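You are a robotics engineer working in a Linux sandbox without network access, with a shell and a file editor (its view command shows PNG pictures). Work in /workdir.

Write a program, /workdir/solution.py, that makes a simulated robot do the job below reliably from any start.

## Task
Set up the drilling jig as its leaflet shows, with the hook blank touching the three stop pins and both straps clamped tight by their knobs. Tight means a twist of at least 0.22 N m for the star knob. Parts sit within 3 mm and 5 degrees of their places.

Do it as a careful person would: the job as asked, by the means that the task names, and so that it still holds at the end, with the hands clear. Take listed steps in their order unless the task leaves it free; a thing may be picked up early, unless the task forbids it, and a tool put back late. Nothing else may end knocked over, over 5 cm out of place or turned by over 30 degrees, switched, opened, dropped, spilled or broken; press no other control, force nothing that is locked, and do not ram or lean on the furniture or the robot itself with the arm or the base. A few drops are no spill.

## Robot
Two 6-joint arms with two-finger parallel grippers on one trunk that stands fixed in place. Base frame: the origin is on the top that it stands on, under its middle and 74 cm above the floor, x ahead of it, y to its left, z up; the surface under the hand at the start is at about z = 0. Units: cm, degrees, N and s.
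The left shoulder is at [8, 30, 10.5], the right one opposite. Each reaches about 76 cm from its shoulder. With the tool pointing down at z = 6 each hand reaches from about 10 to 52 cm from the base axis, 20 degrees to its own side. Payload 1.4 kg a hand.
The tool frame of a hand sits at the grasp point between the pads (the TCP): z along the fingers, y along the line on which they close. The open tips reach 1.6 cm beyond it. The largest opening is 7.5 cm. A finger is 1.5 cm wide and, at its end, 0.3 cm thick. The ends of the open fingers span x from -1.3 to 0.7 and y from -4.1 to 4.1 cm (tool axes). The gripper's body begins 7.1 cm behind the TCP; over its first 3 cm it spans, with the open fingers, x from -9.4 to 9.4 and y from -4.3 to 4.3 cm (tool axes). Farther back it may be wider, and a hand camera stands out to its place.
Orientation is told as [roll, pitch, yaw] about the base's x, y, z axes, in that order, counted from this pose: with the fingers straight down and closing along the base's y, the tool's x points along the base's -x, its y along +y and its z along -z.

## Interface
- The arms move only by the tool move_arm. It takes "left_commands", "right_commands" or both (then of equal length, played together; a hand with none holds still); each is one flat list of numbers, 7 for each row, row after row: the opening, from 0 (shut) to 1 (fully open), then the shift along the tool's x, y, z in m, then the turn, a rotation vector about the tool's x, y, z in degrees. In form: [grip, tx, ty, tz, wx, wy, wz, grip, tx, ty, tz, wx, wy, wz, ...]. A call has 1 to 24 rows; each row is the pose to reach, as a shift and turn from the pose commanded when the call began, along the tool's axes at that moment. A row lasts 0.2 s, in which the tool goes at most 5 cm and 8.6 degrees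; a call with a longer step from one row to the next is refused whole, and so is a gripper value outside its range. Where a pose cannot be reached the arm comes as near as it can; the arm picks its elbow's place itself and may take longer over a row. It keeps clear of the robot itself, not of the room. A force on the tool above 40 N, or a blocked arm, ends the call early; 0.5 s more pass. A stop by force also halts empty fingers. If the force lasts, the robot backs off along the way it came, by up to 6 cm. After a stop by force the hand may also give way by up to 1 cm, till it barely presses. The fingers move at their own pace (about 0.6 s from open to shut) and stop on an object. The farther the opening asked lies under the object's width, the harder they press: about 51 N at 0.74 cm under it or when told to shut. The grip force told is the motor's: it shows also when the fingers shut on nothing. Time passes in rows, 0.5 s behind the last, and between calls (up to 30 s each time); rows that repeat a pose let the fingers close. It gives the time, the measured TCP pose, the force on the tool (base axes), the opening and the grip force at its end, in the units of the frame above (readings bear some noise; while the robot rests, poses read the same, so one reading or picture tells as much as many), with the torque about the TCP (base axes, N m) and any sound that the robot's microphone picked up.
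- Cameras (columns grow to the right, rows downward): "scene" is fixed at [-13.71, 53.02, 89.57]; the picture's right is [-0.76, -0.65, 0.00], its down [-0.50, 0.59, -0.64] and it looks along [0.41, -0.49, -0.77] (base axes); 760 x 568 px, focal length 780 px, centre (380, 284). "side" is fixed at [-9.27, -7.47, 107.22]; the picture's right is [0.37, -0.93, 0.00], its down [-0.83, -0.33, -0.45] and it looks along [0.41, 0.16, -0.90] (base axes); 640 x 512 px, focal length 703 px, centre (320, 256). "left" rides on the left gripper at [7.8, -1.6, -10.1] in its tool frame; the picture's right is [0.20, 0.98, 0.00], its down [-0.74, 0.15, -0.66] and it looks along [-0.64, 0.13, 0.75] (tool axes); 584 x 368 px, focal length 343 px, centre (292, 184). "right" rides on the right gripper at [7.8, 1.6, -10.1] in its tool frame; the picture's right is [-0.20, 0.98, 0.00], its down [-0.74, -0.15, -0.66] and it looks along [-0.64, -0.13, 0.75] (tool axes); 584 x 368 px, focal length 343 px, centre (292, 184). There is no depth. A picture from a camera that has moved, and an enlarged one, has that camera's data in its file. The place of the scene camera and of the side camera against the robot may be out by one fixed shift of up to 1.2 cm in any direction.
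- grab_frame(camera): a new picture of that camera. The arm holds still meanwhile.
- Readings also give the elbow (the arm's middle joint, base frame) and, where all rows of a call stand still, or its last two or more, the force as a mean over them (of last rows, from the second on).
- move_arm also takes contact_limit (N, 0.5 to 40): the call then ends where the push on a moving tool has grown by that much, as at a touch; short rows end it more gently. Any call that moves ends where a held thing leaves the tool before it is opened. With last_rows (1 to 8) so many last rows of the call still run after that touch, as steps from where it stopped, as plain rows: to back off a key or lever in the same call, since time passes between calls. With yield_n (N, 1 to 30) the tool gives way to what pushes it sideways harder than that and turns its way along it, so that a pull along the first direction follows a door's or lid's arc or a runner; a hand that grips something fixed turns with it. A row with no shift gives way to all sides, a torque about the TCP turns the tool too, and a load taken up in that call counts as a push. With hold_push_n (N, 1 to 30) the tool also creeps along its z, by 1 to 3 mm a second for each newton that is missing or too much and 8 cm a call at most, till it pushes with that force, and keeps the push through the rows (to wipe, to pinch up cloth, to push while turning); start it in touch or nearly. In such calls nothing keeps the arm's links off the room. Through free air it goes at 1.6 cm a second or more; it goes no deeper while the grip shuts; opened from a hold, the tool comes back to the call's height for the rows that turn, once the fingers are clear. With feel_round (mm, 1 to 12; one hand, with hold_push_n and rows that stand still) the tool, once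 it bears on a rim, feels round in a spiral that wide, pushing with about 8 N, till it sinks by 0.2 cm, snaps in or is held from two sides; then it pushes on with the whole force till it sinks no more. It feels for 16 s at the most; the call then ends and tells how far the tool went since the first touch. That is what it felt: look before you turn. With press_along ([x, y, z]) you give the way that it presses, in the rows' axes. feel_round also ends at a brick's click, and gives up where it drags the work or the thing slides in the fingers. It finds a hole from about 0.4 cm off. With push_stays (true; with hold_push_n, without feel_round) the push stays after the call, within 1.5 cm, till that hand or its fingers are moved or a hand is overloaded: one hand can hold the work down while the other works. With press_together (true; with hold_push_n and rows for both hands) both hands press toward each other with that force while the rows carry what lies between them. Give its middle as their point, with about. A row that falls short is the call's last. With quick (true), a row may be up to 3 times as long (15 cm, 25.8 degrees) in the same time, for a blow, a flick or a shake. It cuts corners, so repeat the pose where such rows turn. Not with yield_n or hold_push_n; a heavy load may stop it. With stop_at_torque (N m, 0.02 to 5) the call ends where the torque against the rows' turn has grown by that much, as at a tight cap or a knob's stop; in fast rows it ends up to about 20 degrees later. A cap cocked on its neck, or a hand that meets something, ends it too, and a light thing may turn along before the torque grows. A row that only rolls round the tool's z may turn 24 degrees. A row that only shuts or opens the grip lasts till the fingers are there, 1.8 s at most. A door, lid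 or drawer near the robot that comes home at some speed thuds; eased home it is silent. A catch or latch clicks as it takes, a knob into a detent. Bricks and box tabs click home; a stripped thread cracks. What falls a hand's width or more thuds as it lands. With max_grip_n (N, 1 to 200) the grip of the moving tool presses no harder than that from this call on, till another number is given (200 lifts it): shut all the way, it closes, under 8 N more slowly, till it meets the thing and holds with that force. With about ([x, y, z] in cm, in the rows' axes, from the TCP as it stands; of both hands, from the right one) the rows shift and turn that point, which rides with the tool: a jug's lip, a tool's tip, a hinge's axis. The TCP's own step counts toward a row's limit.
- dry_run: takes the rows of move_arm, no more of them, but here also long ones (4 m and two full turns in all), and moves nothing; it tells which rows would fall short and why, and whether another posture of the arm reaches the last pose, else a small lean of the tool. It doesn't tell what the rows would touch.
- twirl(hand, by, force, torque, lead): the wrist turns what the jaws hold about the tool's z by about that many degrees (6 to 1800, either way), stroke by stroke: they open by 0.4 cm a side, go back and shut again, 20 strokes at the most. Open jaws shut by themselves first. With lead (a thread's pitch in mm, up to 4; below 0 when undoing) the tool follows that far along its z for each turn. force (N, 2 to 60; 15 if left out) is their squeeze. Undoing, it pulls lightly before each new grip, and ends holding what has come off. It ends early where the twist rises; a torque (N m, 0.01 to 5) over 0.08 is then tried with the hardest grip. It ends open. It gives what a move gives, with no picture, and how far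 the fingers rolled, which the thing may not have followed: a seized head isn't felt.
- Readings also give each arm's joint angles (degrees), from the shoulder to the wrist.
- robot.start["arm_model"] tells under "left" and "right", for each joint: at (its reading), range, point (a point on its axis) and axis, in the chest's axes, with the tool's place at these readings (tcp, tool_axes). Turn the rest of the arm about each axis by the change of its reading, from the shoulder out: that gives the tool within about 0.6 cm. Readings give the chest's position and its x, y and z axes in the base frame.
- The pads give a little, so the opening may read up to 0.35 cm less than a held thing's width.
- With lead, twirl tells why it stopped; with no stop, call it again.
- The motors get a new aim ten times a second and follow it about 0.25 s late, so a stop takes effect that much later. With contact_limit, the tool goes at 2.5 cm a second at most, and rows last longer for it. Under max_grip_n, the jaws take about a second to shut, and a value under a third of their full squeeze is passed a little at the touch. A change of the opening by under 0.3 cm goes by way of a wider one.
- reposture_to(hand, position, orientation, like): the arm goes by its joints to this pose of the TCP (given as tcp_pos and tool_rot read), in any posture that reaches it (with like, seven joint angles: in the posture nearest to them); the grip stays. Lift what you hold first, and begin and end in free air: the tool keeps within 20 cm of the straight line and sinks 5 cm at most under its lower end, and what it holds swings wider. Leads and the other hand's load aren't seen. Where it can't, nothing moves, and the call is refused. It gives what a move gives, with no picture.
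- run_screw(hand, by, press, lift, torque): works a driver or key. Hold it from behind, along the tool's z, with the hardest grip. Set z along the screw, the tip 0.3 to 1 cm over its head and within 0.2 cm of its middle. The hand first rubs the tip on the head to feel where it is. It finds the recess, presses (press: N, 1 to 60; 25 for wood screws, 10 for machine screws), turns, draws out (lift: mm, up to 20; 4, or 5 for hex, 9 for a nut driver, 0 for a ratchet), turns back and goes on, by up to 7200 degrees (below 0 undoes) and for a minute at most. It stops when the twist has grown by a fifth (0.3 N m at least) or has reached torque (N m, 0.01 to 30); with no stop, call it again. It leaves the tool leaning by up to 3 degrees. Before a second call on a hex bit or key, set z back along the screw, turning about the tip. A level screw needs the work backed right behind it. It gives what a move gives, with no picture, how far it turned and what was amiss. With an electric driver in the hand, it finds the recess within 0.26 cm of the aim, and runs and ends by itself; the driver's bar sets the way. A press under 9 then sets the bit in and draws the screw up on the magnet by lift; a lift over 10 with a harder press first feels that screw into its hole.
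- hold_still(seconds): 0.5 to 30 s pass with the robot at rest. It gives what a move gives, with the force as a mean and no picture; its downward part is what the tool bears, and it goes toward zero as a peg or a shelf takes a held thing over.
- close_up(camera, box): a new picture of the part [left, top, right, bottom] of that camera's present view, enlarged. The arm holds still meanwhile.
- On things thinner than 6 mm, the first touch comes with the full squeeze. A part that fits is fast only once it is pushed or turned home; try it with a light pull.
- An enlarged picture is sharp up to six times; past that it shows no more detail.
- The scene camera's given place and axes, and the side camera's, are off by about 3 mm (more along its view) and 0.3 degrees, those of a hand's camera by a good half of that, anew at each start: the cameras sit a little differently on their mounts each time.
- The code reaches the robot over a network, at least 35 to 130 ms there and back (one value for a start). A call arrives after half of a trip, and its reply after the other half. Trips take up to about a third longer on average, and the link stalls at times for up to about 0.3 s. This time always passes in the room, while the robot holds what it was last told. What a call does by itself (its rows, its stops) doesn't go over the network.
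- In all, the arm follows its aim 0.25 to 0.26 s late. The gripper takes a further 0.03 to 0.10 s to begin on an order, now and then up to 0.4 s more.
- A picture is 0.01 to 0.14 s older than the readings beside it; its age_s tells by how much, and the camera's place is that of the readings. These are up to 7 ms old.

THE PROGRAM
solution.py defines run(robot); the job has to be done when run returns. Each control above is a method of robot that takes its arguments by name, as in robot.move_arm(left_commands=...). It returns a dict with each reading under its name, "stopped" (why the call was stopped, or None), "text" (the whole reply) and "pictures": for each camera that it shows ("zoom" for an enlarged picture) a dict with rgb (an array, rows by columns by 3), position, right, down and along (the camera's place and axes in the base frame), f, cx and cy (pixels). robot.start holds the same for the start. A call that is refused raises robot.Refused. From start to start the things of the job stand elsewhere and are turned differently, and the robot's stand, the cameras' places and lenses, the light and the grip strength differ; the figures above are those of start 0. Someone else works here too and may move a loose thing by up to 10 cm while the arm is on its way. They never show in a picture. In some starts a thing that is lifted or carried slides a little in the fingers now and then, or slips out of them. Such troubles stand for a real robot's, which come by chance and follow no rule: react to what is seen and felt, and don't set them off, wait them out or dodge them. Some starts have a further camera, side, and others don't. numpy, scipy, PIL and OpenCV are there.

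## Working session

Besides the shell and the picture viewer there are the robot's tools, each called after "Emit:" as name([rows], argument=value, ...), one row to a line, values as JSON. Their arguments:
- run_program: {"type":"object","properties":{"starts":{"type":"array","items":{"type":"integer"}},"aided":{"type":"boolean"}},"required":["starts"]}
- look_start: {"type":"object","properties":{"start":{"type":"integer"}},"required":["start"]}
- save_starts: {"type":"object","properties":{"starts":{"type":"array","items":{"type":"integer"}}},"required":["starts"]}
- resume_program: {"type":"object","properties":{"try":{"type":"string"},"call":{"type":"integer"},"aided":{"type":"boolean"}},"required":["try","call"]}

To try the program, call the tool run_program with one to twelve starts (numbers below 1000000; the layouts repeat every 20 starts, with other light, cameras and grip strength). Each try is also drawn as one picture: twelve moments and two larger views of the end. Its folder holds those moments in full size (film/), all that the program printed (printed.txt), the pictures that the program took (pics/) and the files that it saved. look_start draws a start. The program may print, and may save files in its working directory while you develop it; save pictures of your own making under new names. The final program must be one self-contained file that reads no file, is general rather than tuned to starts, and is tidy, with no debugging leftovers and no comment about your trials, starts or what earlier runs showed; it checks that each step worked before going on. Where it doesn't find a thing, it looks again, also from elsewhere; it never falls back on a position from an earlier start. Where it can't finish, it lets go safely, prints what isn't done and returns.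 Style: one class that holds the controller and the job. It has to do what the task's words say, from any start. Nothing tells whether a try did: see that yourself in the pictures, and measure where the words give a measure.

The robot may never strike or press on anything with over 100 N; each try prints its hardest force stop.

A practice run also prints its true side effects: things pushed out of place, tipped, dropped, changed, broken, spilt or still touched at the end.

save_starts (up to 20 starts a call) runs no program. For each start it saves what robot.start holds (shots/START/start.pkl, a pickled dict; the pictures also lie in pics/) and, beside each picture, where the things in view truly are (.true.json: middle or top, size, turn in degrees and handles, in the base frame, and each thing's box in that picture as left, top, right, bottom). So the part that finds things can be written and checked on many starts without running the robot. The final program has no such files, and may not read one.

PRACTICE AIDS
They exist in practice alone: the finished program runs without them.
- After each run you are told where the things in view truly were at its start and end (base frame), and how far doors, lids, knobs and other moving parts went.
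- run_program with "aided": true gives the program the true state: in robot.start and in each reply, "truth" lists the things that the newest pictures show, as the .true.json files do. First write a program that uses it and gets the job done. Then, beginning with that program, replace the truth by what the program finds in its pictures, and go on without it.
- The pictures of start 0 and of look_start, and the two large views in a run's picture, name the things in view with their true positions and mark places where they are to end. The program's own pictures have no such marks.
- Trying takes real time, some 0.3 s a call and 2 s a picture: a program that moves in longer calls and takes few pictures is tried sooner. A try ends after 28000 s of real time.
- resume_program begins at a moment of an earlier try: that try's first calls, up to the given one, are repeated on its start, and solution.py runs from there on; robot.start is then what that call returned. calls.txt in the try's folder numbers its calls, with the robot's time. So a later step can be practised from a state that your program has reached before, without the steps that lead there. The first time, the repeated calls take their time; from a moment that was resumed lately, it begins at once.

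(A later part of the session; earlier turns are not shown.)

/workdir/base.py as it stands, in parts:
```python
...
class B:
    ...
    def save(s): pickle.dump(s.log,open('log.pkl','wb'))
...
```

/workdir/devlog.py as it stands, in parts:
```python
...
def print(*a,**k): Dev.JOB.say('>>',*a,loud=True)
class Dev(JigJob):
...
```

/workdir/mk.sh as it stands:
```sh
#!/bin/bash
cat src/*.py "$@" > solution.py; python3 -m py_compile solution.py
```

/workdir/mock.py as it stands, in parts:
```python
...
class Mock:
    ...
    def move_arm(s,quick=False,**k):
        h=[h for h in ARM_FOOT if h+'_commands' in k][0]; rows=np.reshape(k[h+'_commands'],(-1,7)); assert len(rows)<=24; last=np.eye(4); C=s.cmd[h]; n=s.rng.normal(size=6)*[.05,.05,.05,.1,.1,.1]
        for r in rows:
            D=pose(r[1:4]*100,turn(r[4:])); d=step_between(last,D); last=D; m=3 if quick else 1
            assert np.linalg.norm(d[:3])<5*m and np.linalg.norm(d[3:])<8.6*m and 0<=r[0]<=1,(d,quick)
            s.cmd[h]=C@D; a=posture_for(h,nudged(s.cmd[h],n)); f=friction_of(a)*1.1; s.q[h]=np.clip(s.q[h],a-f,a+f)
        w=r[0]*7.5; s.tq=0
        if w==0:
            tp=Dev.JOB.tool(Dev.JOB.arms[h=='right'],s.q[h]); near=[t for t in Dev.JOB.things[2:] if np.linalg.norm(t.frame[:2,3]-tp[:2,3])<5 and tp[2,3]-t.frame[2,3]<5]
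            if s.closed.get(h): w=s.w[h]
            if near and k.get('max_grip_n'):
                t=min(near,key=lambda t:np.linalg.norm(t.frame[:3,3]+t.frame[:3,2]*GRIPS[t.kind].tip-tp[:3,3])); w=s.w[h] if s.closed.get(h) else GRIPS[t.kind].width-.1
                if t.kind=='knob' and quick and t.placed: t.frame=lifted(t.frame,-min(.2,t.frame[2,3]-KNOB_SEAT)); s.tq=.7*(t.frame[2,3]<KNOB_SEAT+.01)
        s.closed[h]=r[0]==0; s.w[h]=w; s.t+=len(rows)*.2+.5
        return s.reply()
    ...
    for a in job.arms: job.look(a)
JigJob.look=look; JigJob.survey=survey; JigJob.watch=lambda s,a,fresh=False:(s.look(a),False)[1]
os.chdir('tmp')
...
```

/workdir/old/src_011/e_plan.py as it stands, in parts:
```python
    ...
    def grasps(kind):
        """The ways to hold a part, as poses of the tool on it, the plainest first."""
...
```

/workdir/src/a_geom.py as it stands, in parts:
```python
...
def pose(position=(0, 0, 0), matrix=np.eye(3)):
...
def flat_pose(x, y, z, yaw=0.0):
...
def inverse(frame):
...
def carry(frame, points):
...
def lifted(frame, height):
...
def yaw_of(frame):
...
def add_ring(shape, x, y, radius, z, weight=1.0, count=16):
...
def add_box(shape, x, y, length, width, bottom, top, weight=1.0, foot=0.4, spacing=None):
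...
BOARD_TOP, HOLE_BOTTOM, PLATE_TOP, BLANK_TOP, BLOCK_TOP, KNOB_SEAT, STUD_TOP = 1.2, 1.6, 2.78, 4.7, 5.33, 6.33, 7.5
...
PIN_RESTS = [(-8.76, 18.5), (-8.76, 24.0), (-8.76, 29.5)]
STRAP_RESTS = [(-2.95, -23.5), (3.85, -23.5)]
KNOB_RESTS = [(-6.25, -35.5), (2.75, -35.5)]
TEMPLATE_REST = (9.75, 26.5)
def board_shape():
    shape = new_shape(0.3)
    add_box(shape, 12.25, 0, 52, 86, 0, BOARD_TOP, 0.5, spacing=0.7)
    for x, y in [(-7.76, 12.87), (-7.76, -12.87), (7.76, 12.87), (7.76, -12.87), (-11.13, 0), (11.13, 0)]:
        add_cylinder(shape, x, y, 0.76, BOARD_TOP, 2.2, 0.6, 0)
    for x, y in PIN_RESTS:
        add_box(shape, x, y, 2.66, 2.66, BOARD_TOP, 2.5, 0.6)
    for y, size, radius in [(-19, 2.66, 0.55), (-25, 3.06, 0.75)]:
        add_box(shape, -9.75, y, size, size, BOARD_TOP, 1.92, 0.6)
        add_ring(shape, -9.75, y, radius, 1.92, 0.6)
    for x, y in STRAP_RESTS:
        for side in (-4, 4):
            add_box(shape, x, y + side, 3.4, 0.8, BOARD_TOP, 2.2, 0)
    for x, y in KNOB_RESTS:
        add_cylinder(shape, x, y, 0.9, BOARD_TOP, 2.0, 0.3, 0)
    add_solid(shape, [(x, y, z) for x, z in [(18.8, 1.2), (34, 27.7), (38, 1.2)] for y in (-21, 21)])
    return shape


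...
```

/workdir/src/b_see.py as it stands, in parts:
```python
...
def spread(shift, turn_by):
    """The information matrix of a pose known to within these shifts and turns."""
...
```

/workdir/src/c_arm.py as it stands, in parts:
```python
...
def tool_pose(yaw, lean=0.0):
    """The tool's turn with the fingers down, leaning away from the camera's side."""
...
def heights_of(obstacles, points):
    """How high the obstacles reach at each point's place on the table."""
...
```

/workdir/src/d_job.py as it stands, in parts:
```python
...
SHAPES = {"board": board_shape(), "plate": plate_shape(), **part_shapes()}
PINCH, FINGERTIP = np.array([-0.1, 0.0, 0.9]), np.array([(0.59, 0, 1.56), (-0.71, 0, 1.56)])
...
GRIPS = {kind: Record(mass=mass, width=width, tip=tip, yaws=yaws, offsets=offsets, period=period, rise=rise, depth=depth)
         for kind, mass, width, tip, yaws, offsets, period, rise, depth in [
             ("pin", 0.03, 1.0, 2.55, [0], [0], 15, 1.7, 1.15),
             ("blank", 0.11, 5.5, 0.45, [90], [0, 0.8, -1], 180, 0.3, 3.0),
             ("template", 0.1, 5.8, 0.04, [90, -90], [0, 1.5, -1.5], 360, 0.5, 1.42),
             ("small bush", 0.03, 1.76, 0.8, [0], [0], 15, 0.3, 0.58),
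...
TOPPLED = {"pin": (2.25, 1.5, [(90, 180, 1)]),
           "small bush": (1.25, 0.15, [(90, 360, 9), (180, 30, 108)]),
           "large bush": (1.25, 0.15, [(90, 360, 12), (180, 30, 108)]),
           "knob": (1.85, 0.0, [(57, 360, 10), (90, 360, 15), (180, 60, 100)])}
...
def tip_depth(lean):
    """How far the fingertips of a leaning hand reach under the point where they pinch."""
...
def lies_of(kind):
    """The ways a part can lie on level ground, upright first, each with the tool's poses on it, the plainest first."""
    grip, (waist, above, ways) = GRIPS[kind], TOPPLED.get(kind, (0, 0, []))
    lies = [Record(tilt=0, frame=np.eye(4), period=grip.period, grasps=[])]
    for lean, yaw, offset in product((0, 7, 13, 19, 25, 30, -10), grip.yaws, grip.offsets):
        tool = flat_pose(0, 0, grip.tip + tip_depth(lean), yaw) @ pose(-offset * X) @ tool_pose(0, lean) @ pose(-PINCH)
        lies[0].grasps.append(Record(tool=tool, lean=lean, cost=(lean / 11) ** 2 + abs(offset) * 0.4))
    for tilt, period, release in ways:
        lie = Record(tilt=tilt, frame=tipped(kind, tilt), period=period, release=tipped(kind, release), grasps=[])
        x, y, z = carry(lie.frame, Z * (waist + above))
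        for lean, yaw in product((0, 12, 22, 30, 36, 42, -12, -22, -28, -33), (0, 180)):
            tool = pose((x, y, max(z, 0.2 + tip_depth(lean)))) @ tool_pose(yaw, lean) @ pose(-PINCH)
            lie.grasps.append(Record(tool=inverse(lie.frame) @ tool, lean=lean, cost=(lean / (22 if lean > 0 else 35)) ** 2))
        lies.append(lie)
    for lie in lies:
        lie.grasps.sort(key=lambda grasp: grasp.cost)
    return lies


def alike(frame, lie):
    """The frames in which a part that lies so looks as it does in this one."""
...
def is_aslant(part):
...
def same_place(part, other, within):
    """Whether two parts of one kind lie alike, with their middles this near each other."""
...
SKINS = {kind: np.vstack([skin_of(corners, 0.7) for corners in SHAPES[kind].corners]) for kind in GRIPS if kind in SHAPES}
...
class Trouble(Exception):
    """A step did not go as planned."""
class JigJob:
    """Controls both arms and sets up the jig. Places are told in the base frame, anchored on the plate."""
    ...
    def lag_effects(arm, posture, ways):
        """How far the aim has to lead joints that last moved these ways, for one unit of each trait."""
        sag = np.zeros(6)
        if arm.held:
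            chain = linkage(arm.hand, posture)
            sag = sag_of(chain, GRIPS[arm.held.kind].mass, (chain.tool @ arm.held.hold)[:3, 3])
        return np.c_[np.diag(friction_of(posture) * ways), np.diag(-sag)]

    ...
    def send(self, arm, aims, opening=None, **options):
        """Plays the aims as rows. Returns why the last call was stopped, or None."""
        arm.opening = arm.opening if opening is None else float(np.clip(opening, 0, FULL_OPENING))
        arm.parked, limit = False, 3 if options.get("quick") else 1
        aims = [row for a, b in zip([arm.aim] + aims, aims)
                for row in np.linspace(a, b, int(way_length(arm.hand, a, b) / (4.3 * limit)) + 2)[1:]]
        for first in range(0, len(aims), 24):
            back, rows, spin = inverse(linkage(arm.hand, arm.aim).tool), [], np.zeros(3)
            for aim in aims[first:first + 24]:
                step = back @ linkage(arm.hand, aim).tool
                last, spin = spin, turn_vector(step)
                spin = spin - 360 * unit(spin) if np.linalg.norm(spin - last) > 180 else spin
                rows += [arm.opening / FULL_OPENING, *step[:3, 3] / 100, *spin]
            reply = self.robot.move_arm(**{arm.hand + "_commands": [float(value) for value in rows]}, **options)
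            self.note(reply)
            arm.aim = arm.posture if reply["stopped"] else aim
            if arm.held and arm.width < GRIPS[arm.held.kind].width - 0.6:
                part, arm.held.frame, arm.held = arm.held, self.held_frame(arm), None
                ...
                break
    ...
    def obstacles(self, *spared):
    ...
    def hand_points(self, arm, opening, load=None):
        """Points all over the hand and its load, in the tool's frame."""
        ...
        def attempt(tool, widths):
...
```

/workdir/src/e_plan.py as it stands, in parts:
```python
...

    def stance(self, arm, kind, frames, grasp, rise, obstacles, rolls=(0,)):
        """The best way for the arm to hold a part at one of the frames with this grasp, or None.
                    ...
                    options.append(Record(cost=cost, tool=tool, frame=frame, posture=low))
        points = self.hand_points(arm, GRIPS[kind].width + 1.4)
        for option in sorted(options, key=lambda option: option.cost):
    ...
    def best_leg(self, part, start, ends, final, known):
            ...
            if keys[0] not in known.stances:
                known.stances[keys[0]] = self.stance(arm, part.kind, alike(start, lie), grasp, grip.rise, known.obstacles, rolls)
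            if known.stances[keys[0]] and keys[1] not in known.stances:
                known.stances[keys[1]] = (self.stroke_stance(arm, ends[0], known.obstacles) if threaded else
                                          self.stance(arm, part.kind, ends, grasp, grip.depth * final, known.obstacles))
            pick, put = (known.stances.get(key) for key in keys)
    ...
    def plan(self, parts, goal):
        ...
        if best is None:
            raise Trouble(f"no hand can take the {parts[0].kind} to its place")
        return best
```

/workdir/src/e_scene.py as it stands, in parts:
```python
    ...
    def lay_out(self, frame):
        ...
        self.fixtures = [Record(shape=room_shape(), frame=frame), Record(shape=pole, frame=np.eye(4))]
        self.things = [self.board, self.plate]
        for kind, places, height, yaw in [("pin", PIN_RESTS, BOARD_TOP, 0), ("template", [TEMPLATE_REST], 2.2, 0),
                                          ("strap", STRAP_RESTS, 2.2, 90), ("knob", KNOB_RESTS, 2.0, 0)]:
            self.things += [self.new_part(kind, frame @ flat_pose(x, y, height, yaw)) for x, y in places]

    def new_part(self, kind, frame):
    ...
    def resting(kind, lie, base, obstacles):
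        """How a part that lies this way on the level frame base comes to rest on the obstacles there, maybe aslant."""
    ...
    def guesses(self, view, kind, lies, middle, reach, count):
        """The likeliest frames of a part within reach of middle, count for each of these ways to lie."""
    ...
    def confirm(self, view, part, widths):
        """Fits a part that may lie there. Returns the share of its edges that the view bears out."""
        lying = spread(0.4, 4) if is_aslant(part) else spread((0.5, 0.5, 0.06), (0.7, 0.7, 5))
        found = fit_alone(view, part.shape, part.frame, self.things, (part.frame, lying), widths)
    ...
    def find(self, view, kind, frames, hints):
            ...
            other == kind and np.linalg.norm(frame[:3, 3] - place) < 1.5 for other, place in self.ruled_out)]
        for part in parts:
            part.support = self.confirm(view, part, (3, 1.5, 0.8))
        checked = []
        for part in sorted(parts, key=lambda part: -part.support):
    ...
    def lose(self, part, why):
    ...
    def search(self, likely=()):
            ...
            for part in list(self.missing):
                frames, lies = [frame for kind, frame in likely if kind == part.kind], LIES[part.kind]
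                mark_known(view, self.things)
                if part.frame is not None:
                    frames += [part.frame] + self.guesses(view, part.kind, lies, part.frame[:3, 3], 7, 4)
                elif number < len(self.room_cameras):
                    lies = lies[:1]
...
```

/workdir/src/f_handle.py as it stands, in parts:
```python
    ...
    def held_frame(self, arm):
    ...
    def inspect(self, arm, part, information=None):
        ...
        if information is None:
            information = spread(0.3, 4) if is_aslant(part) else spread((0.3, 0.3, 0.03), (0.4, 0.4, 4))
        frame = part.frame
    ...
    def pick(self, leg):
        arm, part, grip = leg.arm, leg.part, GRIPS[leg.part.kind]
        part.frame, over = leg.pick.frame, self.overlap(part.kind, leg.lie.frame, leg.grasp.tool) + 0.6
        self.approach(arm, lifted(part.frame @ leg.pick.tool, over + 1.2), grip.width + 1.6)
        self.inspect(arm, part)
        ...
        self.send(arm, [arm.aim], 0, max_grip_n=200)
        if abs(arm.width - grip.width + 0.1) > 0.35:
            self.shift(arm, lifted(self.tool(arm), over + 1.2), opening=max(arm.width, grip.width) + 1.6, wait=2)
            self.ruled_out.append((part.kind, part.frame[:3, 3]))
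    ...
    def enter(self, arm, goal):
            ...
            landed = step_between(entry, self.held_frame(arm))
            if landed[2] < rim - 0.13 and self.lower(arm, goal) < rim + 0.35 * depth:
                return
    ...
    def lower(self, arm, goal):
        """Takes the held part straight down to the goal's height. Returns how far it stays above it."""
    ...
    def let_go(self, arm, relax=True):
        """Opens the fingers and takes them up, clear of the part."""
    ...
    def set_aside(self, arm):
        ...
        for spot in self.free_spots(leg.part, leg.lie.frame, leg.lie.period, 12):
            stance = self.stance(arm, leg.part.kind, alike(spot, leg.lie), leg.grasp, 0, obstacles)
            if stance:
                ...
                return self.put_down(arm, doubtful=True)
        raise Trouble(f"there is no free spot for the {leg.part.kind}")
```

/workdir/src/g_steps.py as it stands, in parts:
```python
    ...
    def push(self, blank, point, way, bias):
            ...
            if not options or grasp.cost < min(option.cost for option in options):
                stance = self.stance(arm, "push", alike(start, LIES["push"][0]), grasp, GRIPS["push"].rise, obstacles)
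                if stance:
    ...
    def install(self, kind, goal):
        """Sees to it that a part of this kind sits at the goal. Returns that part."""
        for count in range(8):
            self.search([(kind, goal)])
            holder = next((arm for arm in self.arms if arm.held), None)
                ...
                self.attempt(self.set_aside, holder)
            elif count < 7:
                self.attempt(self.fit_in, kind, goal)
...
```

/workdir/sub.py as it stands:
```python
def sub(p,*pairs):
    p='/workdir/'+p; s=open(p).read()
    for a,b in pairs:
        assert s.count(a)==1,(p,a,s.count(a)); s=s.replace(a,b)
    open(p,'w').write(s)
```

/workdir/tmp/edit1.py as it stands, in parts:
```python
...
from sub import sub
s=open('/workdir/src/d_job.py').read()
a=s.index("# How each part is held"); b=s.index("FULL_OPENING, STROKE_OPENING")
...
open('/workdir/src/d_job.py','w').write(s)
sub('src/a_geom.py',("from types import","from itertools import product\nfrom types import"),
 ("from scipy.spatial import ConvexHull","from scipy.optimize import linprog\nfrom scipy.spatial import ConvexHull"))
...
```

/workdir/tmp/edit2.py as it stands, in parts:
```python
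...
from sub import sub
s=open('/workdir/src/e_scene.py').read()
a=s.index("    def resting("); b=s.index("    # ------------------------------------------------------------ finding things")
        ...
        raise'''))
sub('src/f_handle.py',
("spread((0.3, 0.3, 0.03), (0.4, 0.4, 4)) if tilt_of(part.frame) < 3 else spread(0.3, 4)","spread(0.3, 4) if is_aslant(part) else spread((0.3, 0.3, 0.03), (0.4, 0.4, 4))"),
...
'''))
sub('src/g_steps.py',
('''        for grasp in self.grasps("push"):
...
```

```bash
cd /workdir && cat src/b_see.py
```

```text
# ---------------------------------------------------------------- pictures

def view_of(picture):
    """A picture made ready for edge fitting; its frame is the camera's (x right, y down, z along)."""
    rgb = np.asarray(picture["rgb"])[..., :3].astype(np.float32)
    level = np.log(rgb + 0.25 * rgb.mean())
    grey = level.mean(axis=2, keepdims=True)
    tones = np.concatenate([grey, 1.2 * (level - grey)], axis=2)
    axes = np.array([picture[name] for name in ("right", "down", "along")], float).T
    return Record(rgb=rgb, tones=cv2.GaussianBlur(tones, (0, 0), 0.7), f=picture["f"],
                  centre=np.array([picture["cx"], picture["cy"]]) - 0.5, size=np.array(rgb.shape[1::-1]),
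                  frame=pose(picture["position"], Rotation.from_matrix(axes).as_matrix()),
                  blinds=[], maps={}, mask=1.0, known=None)


def project(view, points, frame=None):
    frame = view.frame if frame is None else frame
    local = (points - frame[:3, 3]) @ frame[:3, :3]
    return view.centre + view.f * local[..., :2] / np.maximum(local[..., 2:], 0.5)


def in_picture(view, pixels, border=3):
    return ((pixels > border) & (pixels < view.size - 1 - border)).all(axis=-1)


def sampled(image, pixels):
    grid = pixels.reshape(len(pixels), -1, 2).astype(np.float32)
    values = cv2.remap(image, grid[..., 0], grid[..., 1], cv2.INTER_LINEAR, borderMode=cv2.BORDER_REPLICATE)
    return values.reshape(pixels.shape[:-1] + image.shape[2:])


def in_sight(view, points, things, whole=False):
    """Which points the picture shows, given the things and (unless whole) its border and the robot's own parts."""
    seen = (whole | in_picture(view, project(view, points))) & ((points - view.frame[:3, 3]) @ view.frame[:3, 2] > 2)
    for shape, frame, margin in view.blinds * (not whole) + [(thing.shape, thing.frame, -0.02) for thing in things]:
        index = np.flatnonzero(seen)
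        if len(index):
            seen[index] = ~hidden_by(shape, frame, view.frame[:3, 3], points[index], margin)
    return seen


def visible_edges(view, targets, things, whole=False):
    """The edge samples of the targets that the view shows, thinned to one in about three pixels."""
    rows = []
    for number, thing in enumerate(targets):
        points, steps, painted, weights = edges_of(thing.shape, carry(inverse(thing.frame), view.frame[:3, 3]))
        rows.append((points, carry(thing.frame, points), steps @ thing.frame[:3, :3].T, painted, weights,
                     np.full(len(points), number)))
    local, points, steps, painted, weights, owner = (np.concatenate(column) for column in zip(*rows))
    along = project(view, points + steps / 2) - project(view, points - steps / 2)
    length = np.linalg.norm(along, axis=1) + 1e-9
    keep = np.diff(np.floor(np.cumsum(np.minimum(length, 3)) / 3 + 1e-6), prepend=0) > 0
    keep[keep] = in_sight(view, points[keep], things, whole)
    along = along[keep] / length[keep, None]
    return Record(local=local[keep], points=points[keep], steps=steps[keep], owner=owner[keep],
                  painted=painted[keep], weights=weights[keep] * np.clip(length[keep] / 4, 0.75, 1.5),
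                  pixels=project(view, points[keep]), along=along, normals=along[:, ::-1] * (-1, 1))


def mark_known(view, things):
    """Notes in the view the edges that these things account for, so that no other thing can claim them."""
    edges = visible_edges(view, things, things)
    view.known, view.mask, view.maps = np.zeros((*view.size[::-1], 2), np.float32), 1.0, {}
    ends = np.round(project(view, edges.points[:, None] + edges.steps[:, None] * [[-0.7], [0.7]])).astype(int)
    for (a, b), normal in zip(ends.tolist(), edges.normals.tolist()):
        cv2.line(view.known, a, b, normal, 2)


def edge_candidates(view, edges, reach):
    """Offsets (pixels) and strengths (0 to 1) of the edges found across each sample."""
    offsets = np.arange(-reach - 2, reach + 3)
    line = edges.pixels[:, None] + offsets[None, :, None] * edges.normals[:, None]
    profile = sum(sampled(view.tones, line + shift * edges.along[:, None]) for shift in (-1.5, 0, 1.5)) / 3
    step = np.linalg.norm(profile[:, 2:] - profile[:, :-2], axis=2) / 2
    red = profile[..., 0] + profile[..., 1]
    padded = np.pad(red, ((0, 0), (1, 1)), mode="edge")
    groove = np.maximum(np.minimum(padded[:, :-4], padded[:, 4:]) - red[:, 1:-1], 0) / 1.5
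    response = np.where(edges.painted[:, None], groove, step)
    left, middle, right = response[:, :-2], response[:, 1:-1], response[:, 2:]
    peak = (middle >= left) & (middle > right)
    shift = np.where(peak, 0.5 * (left - right) / np.minimum(left - 2 * middle + right, -1e-9), 0)
    strengths = peak * middle ** 2 / (middle ** 2 + 0.035 ** 2)
    if view.known is not None:
        strengths *= 1 - 0.8 * (sampled(view.known, line[:, 2:-2]) * edges.normals[:, None]).sum(axis=2) ** 8
    return offsets[2:-2] + shift, strengths


def spread(shift, turn_by):
    """The information matrix of a pose known to within these shifts and turns."""
    return np.diag(1 / np.r_[np.broadcast_to(shift, 3), np.broadcast_to(turn_by, 3)].astype(float) ** 2)


def share_of(found, weights, normals):
    """How much of the edges was found; the few that run across count as much as the many that run along."""
    found, sought = (np.linalg.det((normals.T * part) @ normals + (0.02 * part.sum() + 1e-6) * np.eye(2))
                     for part in (found, weights))
    return np.sqrt(found / sought) if weights.sum() else 0.0


def fit(view, targets, things, priors, camera=None, widths=(5, 2.5, 1.2, 0.8)):
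    """Moves the camera and the targets till the models' edges lie on the picture's.

    priors maps a target's number to (frame, information); camera is (pivot frame, frame it is
    expected at, information). Returns the support found for each target and the poses' covariance.
    """
    free = list(priors)
    size = 6 * (len(free) + 1)
    pivot = camera[0] if camera else view.frame
    for width in widths:
        edges = visible_edges(view, targets, things)
        if not len(edges.points):
            return Record(share=np.zeros(len(targets)), amount=np.zeros(len(targets)), total=0.0,
                          pivot=pivot, covariance=np.eye(size) * 9, cost=0.0)
        offsets, strengths = edge_candidates(view, edges, int(2.5 * width + 1.5))
        local = (edges.points - view.frame[:3, 3]) @ view.frame[:3, :3]
        slope = np.c_[edges.normals, -(edges.normals * local[:, :2]).sum(axis=1) / local[:, 2]]
        slope = (slope * view.f / local[:, 2:]) @ view.frame[:3, :3].T

        def leverage(origin):
            return np.c_[slope, np.radians(np.cross(edges.points - origin, slope))]

        jacobian, information, pull = np.zeros((len(slope), size)), np.zeros((size, size)), np.zeros(size)
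        information[:6, :6] = camera[2] if camera else spread(1e-4, 1e-4)
        if camera:
            jacobian[:, :6], pull[:6] = -leverage(pivot[:3, 3]), step_between(pivot, camera[1])
        for slot, number in enumerate(free, 1):
            span = slice(6 * slot, 6 * slot + 6)
            jacobian[:, span] = leverage(targets[number].frame[:3, 3]) * (edges.owner == number)[:, None]
            information[span, span] = priors[number][1]
            pull[span] = step_between(targets[number].frame, priors[number][0])
        change = np.zeros(size)
        for _ in range(8):
            miss = offsets - (jacobian @ change)[:, None]
            belief = strengths ** 2 * np.exp(-0.5 * (miss / width) ** 2)
            total = belief.sum(axis=1)
            aim = (belief * offsets).sum(axis=1) / (total + 1e-9)
            weight = edges.weights * total / (total + 0.15) / (2 * max(width, 1.0) ** 2)
            normal = jacobian.T @ (jacobian * weight[:, None]) + information
            change = np.linalg.solve(normal, jacobian.T @ (weight * aim) + information @ pull)
        if camera:
            shift = nudged(pivot, change[:6]) @ inverse(pivot)
            pivot, view.frame = shift @ pivot, shift @ view.frame
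            view.blinds = [(shape, shift @ frame, margin) for shape, frame, margin in view.blinds]
        for slot, number in enumerate(free, 1):
            targets[number].frame = nudged(targets[number].frame, change[6 * slot:6 * slot + 6])
    miss = offsets - (jacobian @ change)[:, None]
    found = (strengths * np.exp(-0.5 * (miss / 1.0) ** 2)).max(axis=1) * edges.weights
    amount = np.bincount(edges.owner, edges.weights, len(targets))
    share = [share_of(found[own], edges.weights[own], edges.normals[own]) / target.shape.clarity
             for number, target in enumerate(targets) for own in [edges.owner == number]]
    return Record(share=share, amount=amount,
                  total=found.sum() / edges.weights.sum(), pivot=pivot, covariance=np.linalg.inv(normal),
                  cost=float((change - pull) @ information @ (change - pull)))


def direction_maps(view, blur):
    """For eight directions, how clearly an edge of that direction passes near each pixel."""
    if blur not in view.maps:
        across, down = (cv2.Sobel(view.tones, cv2.CV_32F, *order, ksize=3) / 8 for order in ((1, 0), (0, 1)))
        xx, yy, xy = ((a * b).sum(axis=2) for a, b in ((across, across), (down, down), (across, down)))
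        angle = 0.5 * np.arctan2(2 * xy, xx - yy)
        clear = view.mask * (xx + yy) / (xx + yy + 0.035 ** 2)
        if view.known is not None:
            clear *= 1 - (view.known[..., 0] * np.cos(angle) + view.known[..., 1] * np.sin(angle)) ** 8
        maps = []
        for normal in np.arange(8) * np.pi / 8:
            agree = np.cos(angle - normal) ** 2
            maps.append(cv2.GaussianBlur(clear * (agree ** 4 - 0.27), (0, 0), blur))
        view.maps[blur] = np.pad(np.array(maps, np.float32), ((0, 0), (1, 1), (1, 1)))
    return view.maps[blur]


def edge_scores(view, edges, pixels, blur, chosen=slice(None)):
    """How well the chosen samples match the picture's edges at each row of pixels."""
    maps, weights = direction_maps(view, blur), edges.weights[chosen]
    bins = np.round(np.arctan2(edges.normals[chosen, 1], edges.normals[chosen, 0]) / (np.pi / 8)).astype(int) % 8
    places = np.clip((pixels + 1.5).astype(int), 0, view.size + 1)
    return maps[bins[None], places[..., 1], places[..., 0]] @ weights / weights.sum()


def grid_of(reach, spacing):
    marks = np.arange(-int(reach / spacing), int(reach / spacing) + 1) * spacing
    return np.stack(np.meshgrid(marks, marks), axis=-1).reshape(-1, 2)


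def camera_guesses(view, things, reach):
    """The likeliest frames of a camera whose picture may be shifted by up to reach pixels."""
    edges, shifts, guesses = visible_edges(view, things, things), grid_of(reach, 3), []
    if len(edges.points) < 20:
        return []
    for roll in np.arange(-(reach // 20), reach // 20 + 1) * 2.0:
        for depth in (-0.8, 0, 0.8) if reach > 30 else (0,):
            frame = view.frame @ pose(Z * depth, turn(Z * roll))
            scores = edge_scores(view, edges, project(view, edges.points, frame) + shifts[:, None], 2.5)
            right, down = shifts[scores.argmax()]
            guesses.append((scores.max(), frame @ pose(matrix=turn(np.degrees([down, -right, 0]) / view.f))))
    return [frame for _, frame in sorted(guesses, key=lambda guess: -guess[0])[:3]]


def scale_at(view, point):
    """Pixels to the centimetre near a point."""
    return view.f / np.linalg.norm(point - view.frame[:3, 3])


def place_scores(view, things, shifts, blur, count, whole=True):
    """How well the picture shows the things under each shift, judged by about count samples of their edges."""
    edges = visible_edges(view, things, things, whole)
    if len(edges.points) < 6:
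        return np.zeros(len(shifts))
    chosen = np.unique(np.linspace(0, len(edges.points) - 1, count).astype(int))
    return edge_scores(view, edges, project(view, edges.points[chosen] + shifts[:, None]), blur, chosen)


def spot_scores(view, shape, frames, spots, spacing):
    """How well the picture shows a shape that is posed as each of the frames (rows) at each of the spots (columns)."""
    blur = max(0.7, round(0.7 * spacing * np.median(view.f / np.linalg.norm(spots - view.frame[:3, 3], axis=1)), 1))
    tiles = np.unique(spots[:, :2] // (view.frame[2, 3] / 4), axis=0, return_inverse=True)[1].ravel()
    scores = np.zeros((len(frames), len(spots)))
    for tile in range(tiles.max() + 1):
        near = spots[tiles == tile]
        for row, frame in enumerate(frames):
            model = Record(shape=shape, frame=pose(near.mean(axis=0)) @ frame)
            scores[row, tiles == tile] = place_scores(view, [model], near - near.mean(axis=0), blur, 60)
    return scores


def peaks_of(scores, places, apart, count):
    """The numbers of the best scores whose places lie apart."""
    found, scores = [], scores.copy()
    while len(found) < count and len(scores) and scores.max() > 0:
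        found.append(scores.argmax())
        scores[np.linalg.norm(places - places[found[-1]], axis=1) < apart] = 0
    return found


def fit_alone(view, shape, frame, others, prior, widths=(3, 1.5, 0.8)):
    """Fits one shape, starting from frame, with the camera and the other things held still."""
    model = Record(shape=shape, frame=frame)
    result = fit(view, [model], others + [model], {0: prior}, None, widths)
    return Record(frame=model.frame, support=result.share[0], amount=result.amount[0])


def fit_near(view, shape, frames, shifts, others, information):
    """The best fit of a shape that lies as one of the frames does, under one of the shifts."""
    blur, starts = max(1.0, round(0.06 * scale_at(view, frames[0][:3, 3]), 1)), [(0.0, frames[0])]
    for frame in frames:
        scores = place_scores(view, [Record(shape=shape, frame=frame)], shifts, blur, 150, whole=False)
        starts += [(scores[index], pose(shifts[index]) @ frame) for index in peaks_of(scores, shifts, 0.35, 3)]
    starts = [frame for _, frame in sorted(starts, key=lambda start: -start[0])[:5]]
    return max((fit_alone(view, shape, frame, others, (frame, information)) for frame in starts), key=lambda found: found.support)


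def points_at(view, pixels, height):
    """Where the pixels' rays meet a level plane."""
    rays = np.c_[(pixels - view.centre) / view.f, np.ones(len(pixels))] @ view.frame[:3, :3].T
    return view.frame[:3, 3] + rays * (height - view.frame[2, 3]) / np.minimum(rays[:, 2:], -0.05)
```

```bash
cd /workdir && cp -r src old/src_015 && python3 - <<'E'
from sub import sub
sub('src/a_geom.py',("""        add_box(shape, x, y, 2.66, 2.66, BOARD_TOP, 2.5, 0.6)
""","""        add_box(shape, x, y, 2.66, 2.66, BOARD_TOP, 2.5, 0.6)
        add_ring(shape, x, y, 0.55, 2.5, 0.6)
"""))
sub('src/d_job.py',("""(1.25, 0.15, [(90, 360, 9), (180, 30, 108)])""","""(1.25, 0.15, [(57, 360, 9), (90, 360, 9), (180, 30, 108)])"""),
("""(1.25, 0.15, [(90, 360, 12), (180, 30, 108)])""","""(1.25, 0.15, [(54, 360, 12), (90, 360, 12), (180, 30, 108)])"""),
("""        lies[0].grasps.append(Record(tool=tool, lean=lean, cost=(lean / 11) ** 2 + abs(offset) * 0.4))
""","""        lies[0].grasps.append(Record(tool=tool, lean=lean, width=grip.width, cost=(lean / 11) ** 2 + abs(offset) * 0.4))
"""),
("""        x, y, z = carry(lie.frame, Z * (waist + above))
        for lean, yaw in product((0, 12, 22, 30, 36, 42, -12, -22, -28, -33), (0, 180)):
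            tool = pose((x, y, max(z, 0.2 + tip_depth(lean)))) @ tool_pose(yaw, lean) @ pose(-PINCH)
            lie.grasps.append(Record(tool=inverse(lie.frame) @ tool, lean=lean, cost=(lean / (22 if lean > 0 else 35)) ** 2))
        lies.append(lie)
""","""        middle, length = carry(lie.frame, Z * (waist + above)), np.vstack(SHAPES[kind].corners)[:, 2].max()
        holds = [(middle, yaw, lean, grip.width, 0) for yaw in (0, 180) for lean in (0, 12, 22, 30, 36, 42, -12, -22, -28, -33)]
        for yaw, lean, side in product((0, 180), (0, 22, -22), (-0.45, 0.45)):
            holds.append((middle + (side, 0, 0.4), yaw, lean, grip.width, 3))
            if tilt == 90:
                holds.append((carry(lie.frame, Z * length / 2) + Y * side, yaw + 90, lean, length, 3))
        for (x, y, z), yaw, lean, width, cost in holds:
            tool = inverse(lie.frame) @ pose((x, y, max(z, 0.2 + tip_depth(lean)))) @ tool_pose(yaw, lean) @ pose(-PINCH)
            lie.grasps.append(Record(tool=tool, lean=lean, width=width, cost=cost + (lean / (22 if lean > 0 else 35)) ** 2))
        lies.append(lie)
"""),
("arm.width < GRIPS[arm.held.kind].width - 0.6","arm.width < arm.leg.grasp.width - 0.6"))
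sub('src/e_plan.py',("""def stance(self, arm, kind, frames, grasp, rise, obstacles, rolls=(0,)):""","""def stance(self, arm, frames, grasp, rise, obstacles, rolls=(0,)):"""),
("self.hand_points(arm, GRIPS[kind].width + 1.4)","self.hand_points(arm, grasp.width + 1.4)"),
("self.stance(arm, part.kind, alike(start, lie),","self.stance(arm, alike(start, lie),"),
("self.stance(arm, part.kind, ends,","self.stance(arm, ends,"),
("""            raise Trouble(f"no hand can take the {parts[0].kind} to its place")
""","""            self.lose(parts[0], "lies where no hand can take it")
"""))
sub('src/e_scene.py',("""        self.things = [self.board, self.plate]
        for kind, places, height, yaw in [("pin", PIN_RESTS, BOARD_TOP, 0), ("template", [TEMPLATE_REST], 2.2, 0),
                                          ("strap", STRAP_RESTS, 2.2, 90), ("knob", KNOB_RESTS, 2.0, 0)]:
            self.things += [self.new_part(kind, frame @ flat_pose(x, y, height, yaw)) for x, y in places]
""","""        rests = [("pin", PIN_RESTS, BOARD_TOP, 0), ("template", [TEMPLATE_REST], 2.2, 0),
                 ("strap", STRAP_RESTS, 2.2, 90), ("knob", KNOB_RESTS, 2.0, 0)]
        self.rests = [(kind, frame @ flat_pose(x, y, height, yaw)) for kind, places, height, yaw in rests for x, y in places]
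        self.things = [self.board, self.plate] + [self.new_part(*rest) for rest in self.rests]
"""),
("spread(0.4, 4) if is_aslant(part)","spread((0.4, 0.4, 0.15), 4) if is_aslant(part)"),
("""        for part in parts:
            part.support = self.confirm(view, part, (3, 1.5, 0.8))
""","""        parts = [part for part in parts if not any(same_place(part, thing, 0.8) for thing in self.things if thing.kind == kind)]
        for part in parts:
            part.support = self.confirm(view, part, (3, 1.5, 0.8))
"""),
("for kind, frame in likely if kind == part.kind]","for kind, frame in [*likely, *self.rests] if kind == part.kind]"),
("""                    frames += [part.frame] + self.guesses(view, part.kind, lies, part.frame[:3, 3], 7, 4)
""","""                    below = flat_pose(*part.frame[:2, 3], 0, yaw_of(part.frame))
                    frames.append(self.resting(part.kind, lies[0], below, self.obstacles()))
                    frames += self.guesses(view, part.kind, lies, part.frame[:3, 3], 7, 4)
"""))
sub('src/f_handle.py',("spread(0.3, 4) if is_aslant(part)","spread((0.3, 0.3, 0.12), 4) if is_aslant(part)"),
("over + 1.2), grip.width + 1.6)","over + 1.2), width + 1.6)"),
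("arm, part, grip = leg.arm, leg.part, GRIPS[leg.part.kind]","arm, part, grip, width = leg.arm, leg.part, GRIPS[leg.part.kind], leg.grasp.width"),
("abs(arm.width - grip.width + 0.1)","abs(arm.width - width + 0.1)"),
("max(arm.width, grip.width) + 1.6","max(arm.width, width) + 1.6"),
("self.lower(arm, goal) < rim + 0.35 * depth","self.lower(arm, lifted(goal, rim)) < 0.35 * depth"),
("self.stance(arm, leg.part.kind, alike(spot","self.stance(arm, alike(spot"),
("""        raise Trouble(f"there is no free spot for the {leg.part.kind}")
""","""        raise Trouble(f"there is no free spot for the {leg.part.kind}")

    def set_down_here(self, arm):
        \"\"\"Lowers the held part onto whatever is under it, and lets go.\"\"\"
        now = self.held_frame(arm)
        points = carry(now, SKINS[arm.held.kind])
        self.lower(arm, lifted(now, (heights_of(self.obstacles(), points) - points[:, 2]).max()))
        self.let_go(arm)
"""))
sub('src/g_steps.py',('self.stance(arm, "push", alike','self.stance(arm, alike'),
("""            if arm.held:
                self.attempt(self.set_aside, arm)
""","""            for action in (self.set_aside, self.set_down_here):
                if arm.held:
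                    self.attempt(action, arm)
"""),
("for count in range(8):\n            self.search","for count in range(12):\n            self.search"),("elif count < 7:","elif count < 11:"))
sub('mock.py',("else GRIPS[t.kind].width-.1","else Dev.JOB.WIDTH(t)-.1"),("JigJob.look=look;","""_pick=JigJob.pick
def pick(s,leg): s.cur=leg; return _pick(s,leg)
JigJob.pick=pick; JigJob.WIDTH=lambda s,t: s.cur.grasp.width if s.cur.part is t else GRIPS[t.kind].width
JigJob.look=look;"""))
E
sed -e 's/^        if np.ptp(heights_of.*$/        S=carry(part.frame,SKINS[kind]); g=gap_to(obs,S*(1,1,0)+Z*(p[2]+.3))\n        if np.ptp(heights_of(obs,S))<.01 and g<.2 and p[2]<3: break/' t19.py > t21.py; ./mk.sh devlog.py; (python3 t21.py 100 8 pin "large bush" > tmp/m1.txt 2>&1 & python3 t21.py 200 8 "small bush" knob > tmp/m2.txt 2>&1; wait); cut -c1-220 tmp/m1.txt tmp/m2.txt
```

```text
101 pin [23. 16.  1.] 90>90 l 0>0 c2.4 | 90>1 l -33>56 c4.6 9s
102 pin [19. 10.  0.] 90>90 l -12>12 c2.2 | 90>1 l -33>56 c3.6 10s
103 pin [ 41. -38.   1.] 90>90 r 0>0 c2.2 | 90>1 r 42>47 c6.4 7s
104 pin [24. 27.  1.] 90>1 l 42>47 c8.2 2s
105 pin [36. 13.  3.] 90>1 l -33>56 c3.5 2s
106 pin [ 41. -11.   3.] 90>1 r 42>47 c8.2 2s
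107 pin [19. 37.  0.] 90>90 l -12>12 c2.0 | 90>1 l -33>56 c3.2 7s
108 pin [39. 31.  1.] FAIL plan the pin lies where no hand can take it90 4s
109 large bush [24. 32.  1.] 90>90 l 0>0 c3.4 | 90>12 l -28>50 c2.5 7s
110 large bush [ 41. -22.   1.] 180>180 r 0>0 c3.8 | 180>108 r -33>39 c5.8 | 90>90 r 0>0 c3.4 | 90>12 r -33>45 c4.7 20s
111 large bush [27. 30.  1.] 54>54 l 22>22 c8.4 | 54>12 l 0>42 c0.3 7s
112 large bush [36. 19.  3.] 54>12 l 0>42 c2.4 2s
113 large bush [ 36. -16.   1.] 54>12 l 22>20 c6.0 1s
114 large bush [23. 19.  1.] 180>108 l -22>50 c8.6 | 90>12 r 42>36 c5.6 5s
115 large bush [18. 16.  1.] 180>108 l 36>36 c5.4 | 90>12 l -33>45 c4.4 7s
116 large bush [38. 17.  1.] FAIL plan the large bush lies where no hand can take it54 6s
201 small bush [20.  9.  0.] 180>180 r 22>22 c9.4 | 180>108 r -28>44 c3.0 | 90>9 l 42>39 c9.5 15s
202 small bush [35.  1.  1.] FAIL plan the small bush lies where no hand can take it90 5s
203 small bush [15. 21.  0.] FAIL plan the small bush lies where no hand can take it180 8s
204 small bush [ 20. -12.   0.] FAIL plan the small bush lies where no hand can take it90 11s
205 small bush [24.  5.  1.] 180>108 l 36>36 c5.4 | 90>90 l 0>0 c1.2 | 90>9 r -33>48 c2.8 17s
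206 small bush [20. 25.  0.] 180>180 l 0>0 c6.3 | 180>108 l -28>44 c3.1 | 90>90 l 0>0 c3.2 | 90>9 l -33>48 c2.4 22s
207 small bush [22. 10.  1.] 57>9 l 0>48 c5.9 2s
208 small bush [37.  1.  1.] 180>180 l 0>0 c5.5 | 180>108 r -28>44 c2.6 | 90>90 r 0>0 c1.4 | 90>9 r -33>48 c2.8 18s
209 knob [33.  8.  3.] 57>10 l 12>35 c1.9 2s
210 knob [34.  9.  3.] 180>100 l -33>47 c3.4 | 90>90 l 0>0 c0.2 | 90>15 l -28>47 c2.5 15s
211 knob [33. 28.  1.] 90>15 l 36>39 c6.3 3s
212 knob [ 19. -10.   0.] 90>15 r -22>53 c6.0 1s
213 knob [ 29. -24.   1.] 90>15 r -28>47 c2.9 1s
214 knob [39. 28.  1.] 57>10 l 30>17 c4.4 2s
215 knob [34. 23.  3.] 180>100 l -33>47 c4.5 | 90>15 r 36>39 c9.2 6s
216 knob [ 28. -13.   1.] 180>100 r -28>52 c5.4 | 90>15 l 42>33 c4.8 4s
```

```bash
cd /workdir && ls runs/011_start13 runs/011_start13/film | head -40; python3 -c "
from PIL import Image
import glob
f=sorted(glob.glob('runs/011_start13/film/*'))[-1]; im=Image.open(f); print(f,im.size); im.save('tmp/a.png')"
```

```text
runs/011_start13:
brief.txt
calls.txt
film
film.png
log.pkl
moves.pkl
pics
printed.txt
solution.py
trace.txt

runs/011_start13/film:
00_0s.png
01_34s.png
02_80s.png
03_131s.png
04_191s.png
05_271s.png
06_425s.png
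07_584s.png
08_724s.png
09_853s.png
10_1060s.png
11_1219s.png
runs/011_start13/film/11_1219s.png (640, 400)
```

View /workdir/tmp/a.png

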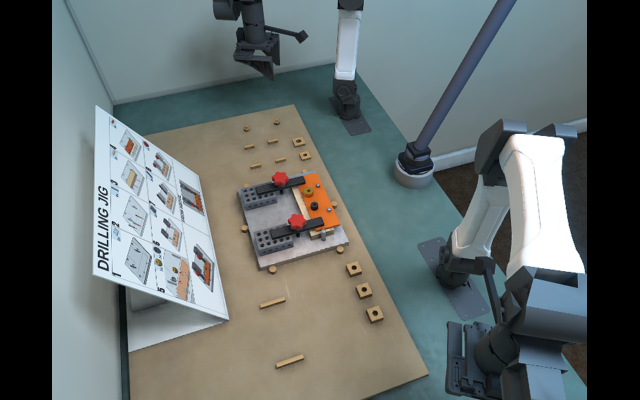

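```bash
cd /workdir && python3 - <<'E'
from sub import sub
sub('src/a_geom.py',("""    for x, y in STRAP_RESTS:
        for side in (-4, 4):
            add_box(shape, x, y + side, 3.4, 0.8, BOARD_TOP, 2.2, 0)
""","""    for (x, y), length, side in [(rest, 3.4, 4) for rest in STRAP_RESTS] + [(TEMPLATE_REST, 7, 6.5)]:
        for offset in (-side, side):
            add_box(shape, x, y + offset, length, 0.8, BOARD_TOP, 2.2, 0.3)
"""))
E
./mk.sh devlog.py; cat ov.py; grep -n "look l\|register" runs/015_start12/trace.txt | awk -F'[:|]' '$2>200' | cut -c1-60 | head -40
```

```text
import glob
exec(''.join(open(f).read() for f in sorted(glob.glob('/workdir/src/*.py'))+['/workdir/dev.py']))
SH=part_shapes(); SH['board']=board_shape(); SH['plate']=plate_shape(); FG={s:finger_shape(s) for s in(-1,1)}
def picfile(run,n): return sorted((f for f in glob.glob(f'/workdir/runs/{run}/pics/*.png') if not os.path.basename(f).startswith('000_')),key=lambda f:int(os.path.basename(f).split('_')[0]))[n-1]
def load(run,e):
    rgb=np.array(Image.open(picfile(run,e['pic'])).convert('RGB')); F=e['frame']
    v=view_of(dict(rgb=rgb,f=e['f'],cx=e['centre'][0]+.5,cy=e['centre'][1]+.5,position=F[:3,3],right=F[:3,0],down=F[:3,1],along=F[:3,2]))
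    if e['hand']: v.tool=e['tool']; v.blinds=[(Record(solids=palm_shape(1).solids[:1]),e['tool'],.1)]+[(FG[s],e['tool']@pose(Y*s*e['width']/2),.1) for s in(-1,1)]
    T=[Record(kind=k,shape=SH[k],frame=e['tool']@hold if held and e['hand'] else f) for k,f,held,hold in e['things']]
    return v,T
if __name__=='__main__':
    run=sys.argv[1]; L=pickle.load(open(f'/workdir/runs/{run}/log.pkl','rb')); ims=[]; lab=[]; raw='raw' in sys.argv
    N=[int(a) for a in sys.argv[2:] if a.isdigit()]; sc=1.5 if len(N)<=4 else 1
    for n in N:
        E=[e for e in L if e['pic']==n]
        if E and not raw: v,T=load(run,E[-1]); ims.append(overlay(v,T,T,sc))
        else: ims.append(bright(np.array(Image.open(picfile(run,n)).convert('RGB')),sc))
        lab.append(n)
    mont(ims,2 if len(N)<=4 else 3,'/workdir/tmp/a.png',lab)
161:203|89|342s    look l sure 0.76/203 c6 d [0.15 0.04 -0.1
162:205|90|344s    look l sure 0.73/162 c2 d [0.03 -0.02 -0.
163:208|91|346s    look l sure 0.76/115 c2 d [-0.00 -0.05 -0
165:211|92|353s    look l sure 0.71/80 c2 d [-0.07 -0.02 -0.
169:217|93|362s    look l sure 0.60/216 c0 d [-0.01 -0.03 0.
177:223|98|371s    look l sure 0.80/117 c1 d [-0.03 -0.02 -0
178:225|99|372s    look l sure 0.78/78 c1 d [-0.01 -0.01 0.0
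179:228|100|375s    look l sure 0.79/41 c1 d [0.05 0.05 -0.0
181:230|101|380s    look l sure 0.63/928 c2 d [0.01 -0.02 -0
190:240|102|396s    look l sure 0.64/927 c21 d [0.10 0.02 0.
201:250|103|414s    look l sure 0.63/919 c9 d [0.09 0.04 0.0
206:254|104|422s    look l sure 0.61/927 c13 d [0.03 -0.01 0
209:256|105|426s    look l sure 0.61/939 c10 d [-0.00 0.01 0
212:258|106|429s    look l sure 0.61/918 c14 d [-0.04 -0.06 
215:260|107|432s    look l sure 0.62/930 c11 d [0.01 0.04 0.
224:268|108|450s    look l sure 0.66/931 c10 d [0.02 0.03 0.
232:275|109|466s    look l sure 0.68/914 c12 d [0.07 -0.04 0
240:282|110|482s    look l sure 0.66/916 c9 d [0.08 -0.00 0.
246:288|111|492s    look l sure 0.69/916 c17 d [-0.02 -0.13 
248:290|112|497s    look l sure 0.54/404 c3 d [-0.02 0.05 -0
251:297|113|512s    register scene 0.71
302:367|144|651s    register scene 0.73
308:372|149|651s    register side 0.81
336:401|169|736s    register scene 0.73
342:406|174|736s    register side 0.81
368:433|192|831s    look l sure 0.87/37 c1 d [-0.04 0.05 0.0
371:436|194|838s    look l sure 0.87/76 c1 d [0.02 0.02 0.03
373:438|195|847s    look l sure 0.67/546 c2 d [0.02 -0.01 0.
376:441|197|856s    look l sure 0.64/690 c1 d [-0.00 -0.03 -
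378:443|198|864s    look l sure 0.76/930 c4 d [0.03 0.06 0.0
381:446|200|874s    look l sure 0.70/249 c1 d [0.00 -0.06 0.
383:448|201|882s    look l sure 0.90/41 c1 d [0.01 -0.03 0.0
385:450|202|889s    look l sure 0.94/10 c0 d [0.01 -0.02 -0.
```

```bash
cd /workdir && python3 ov.py 015_start12 93 195 197 200
```

```text
(no output)
```

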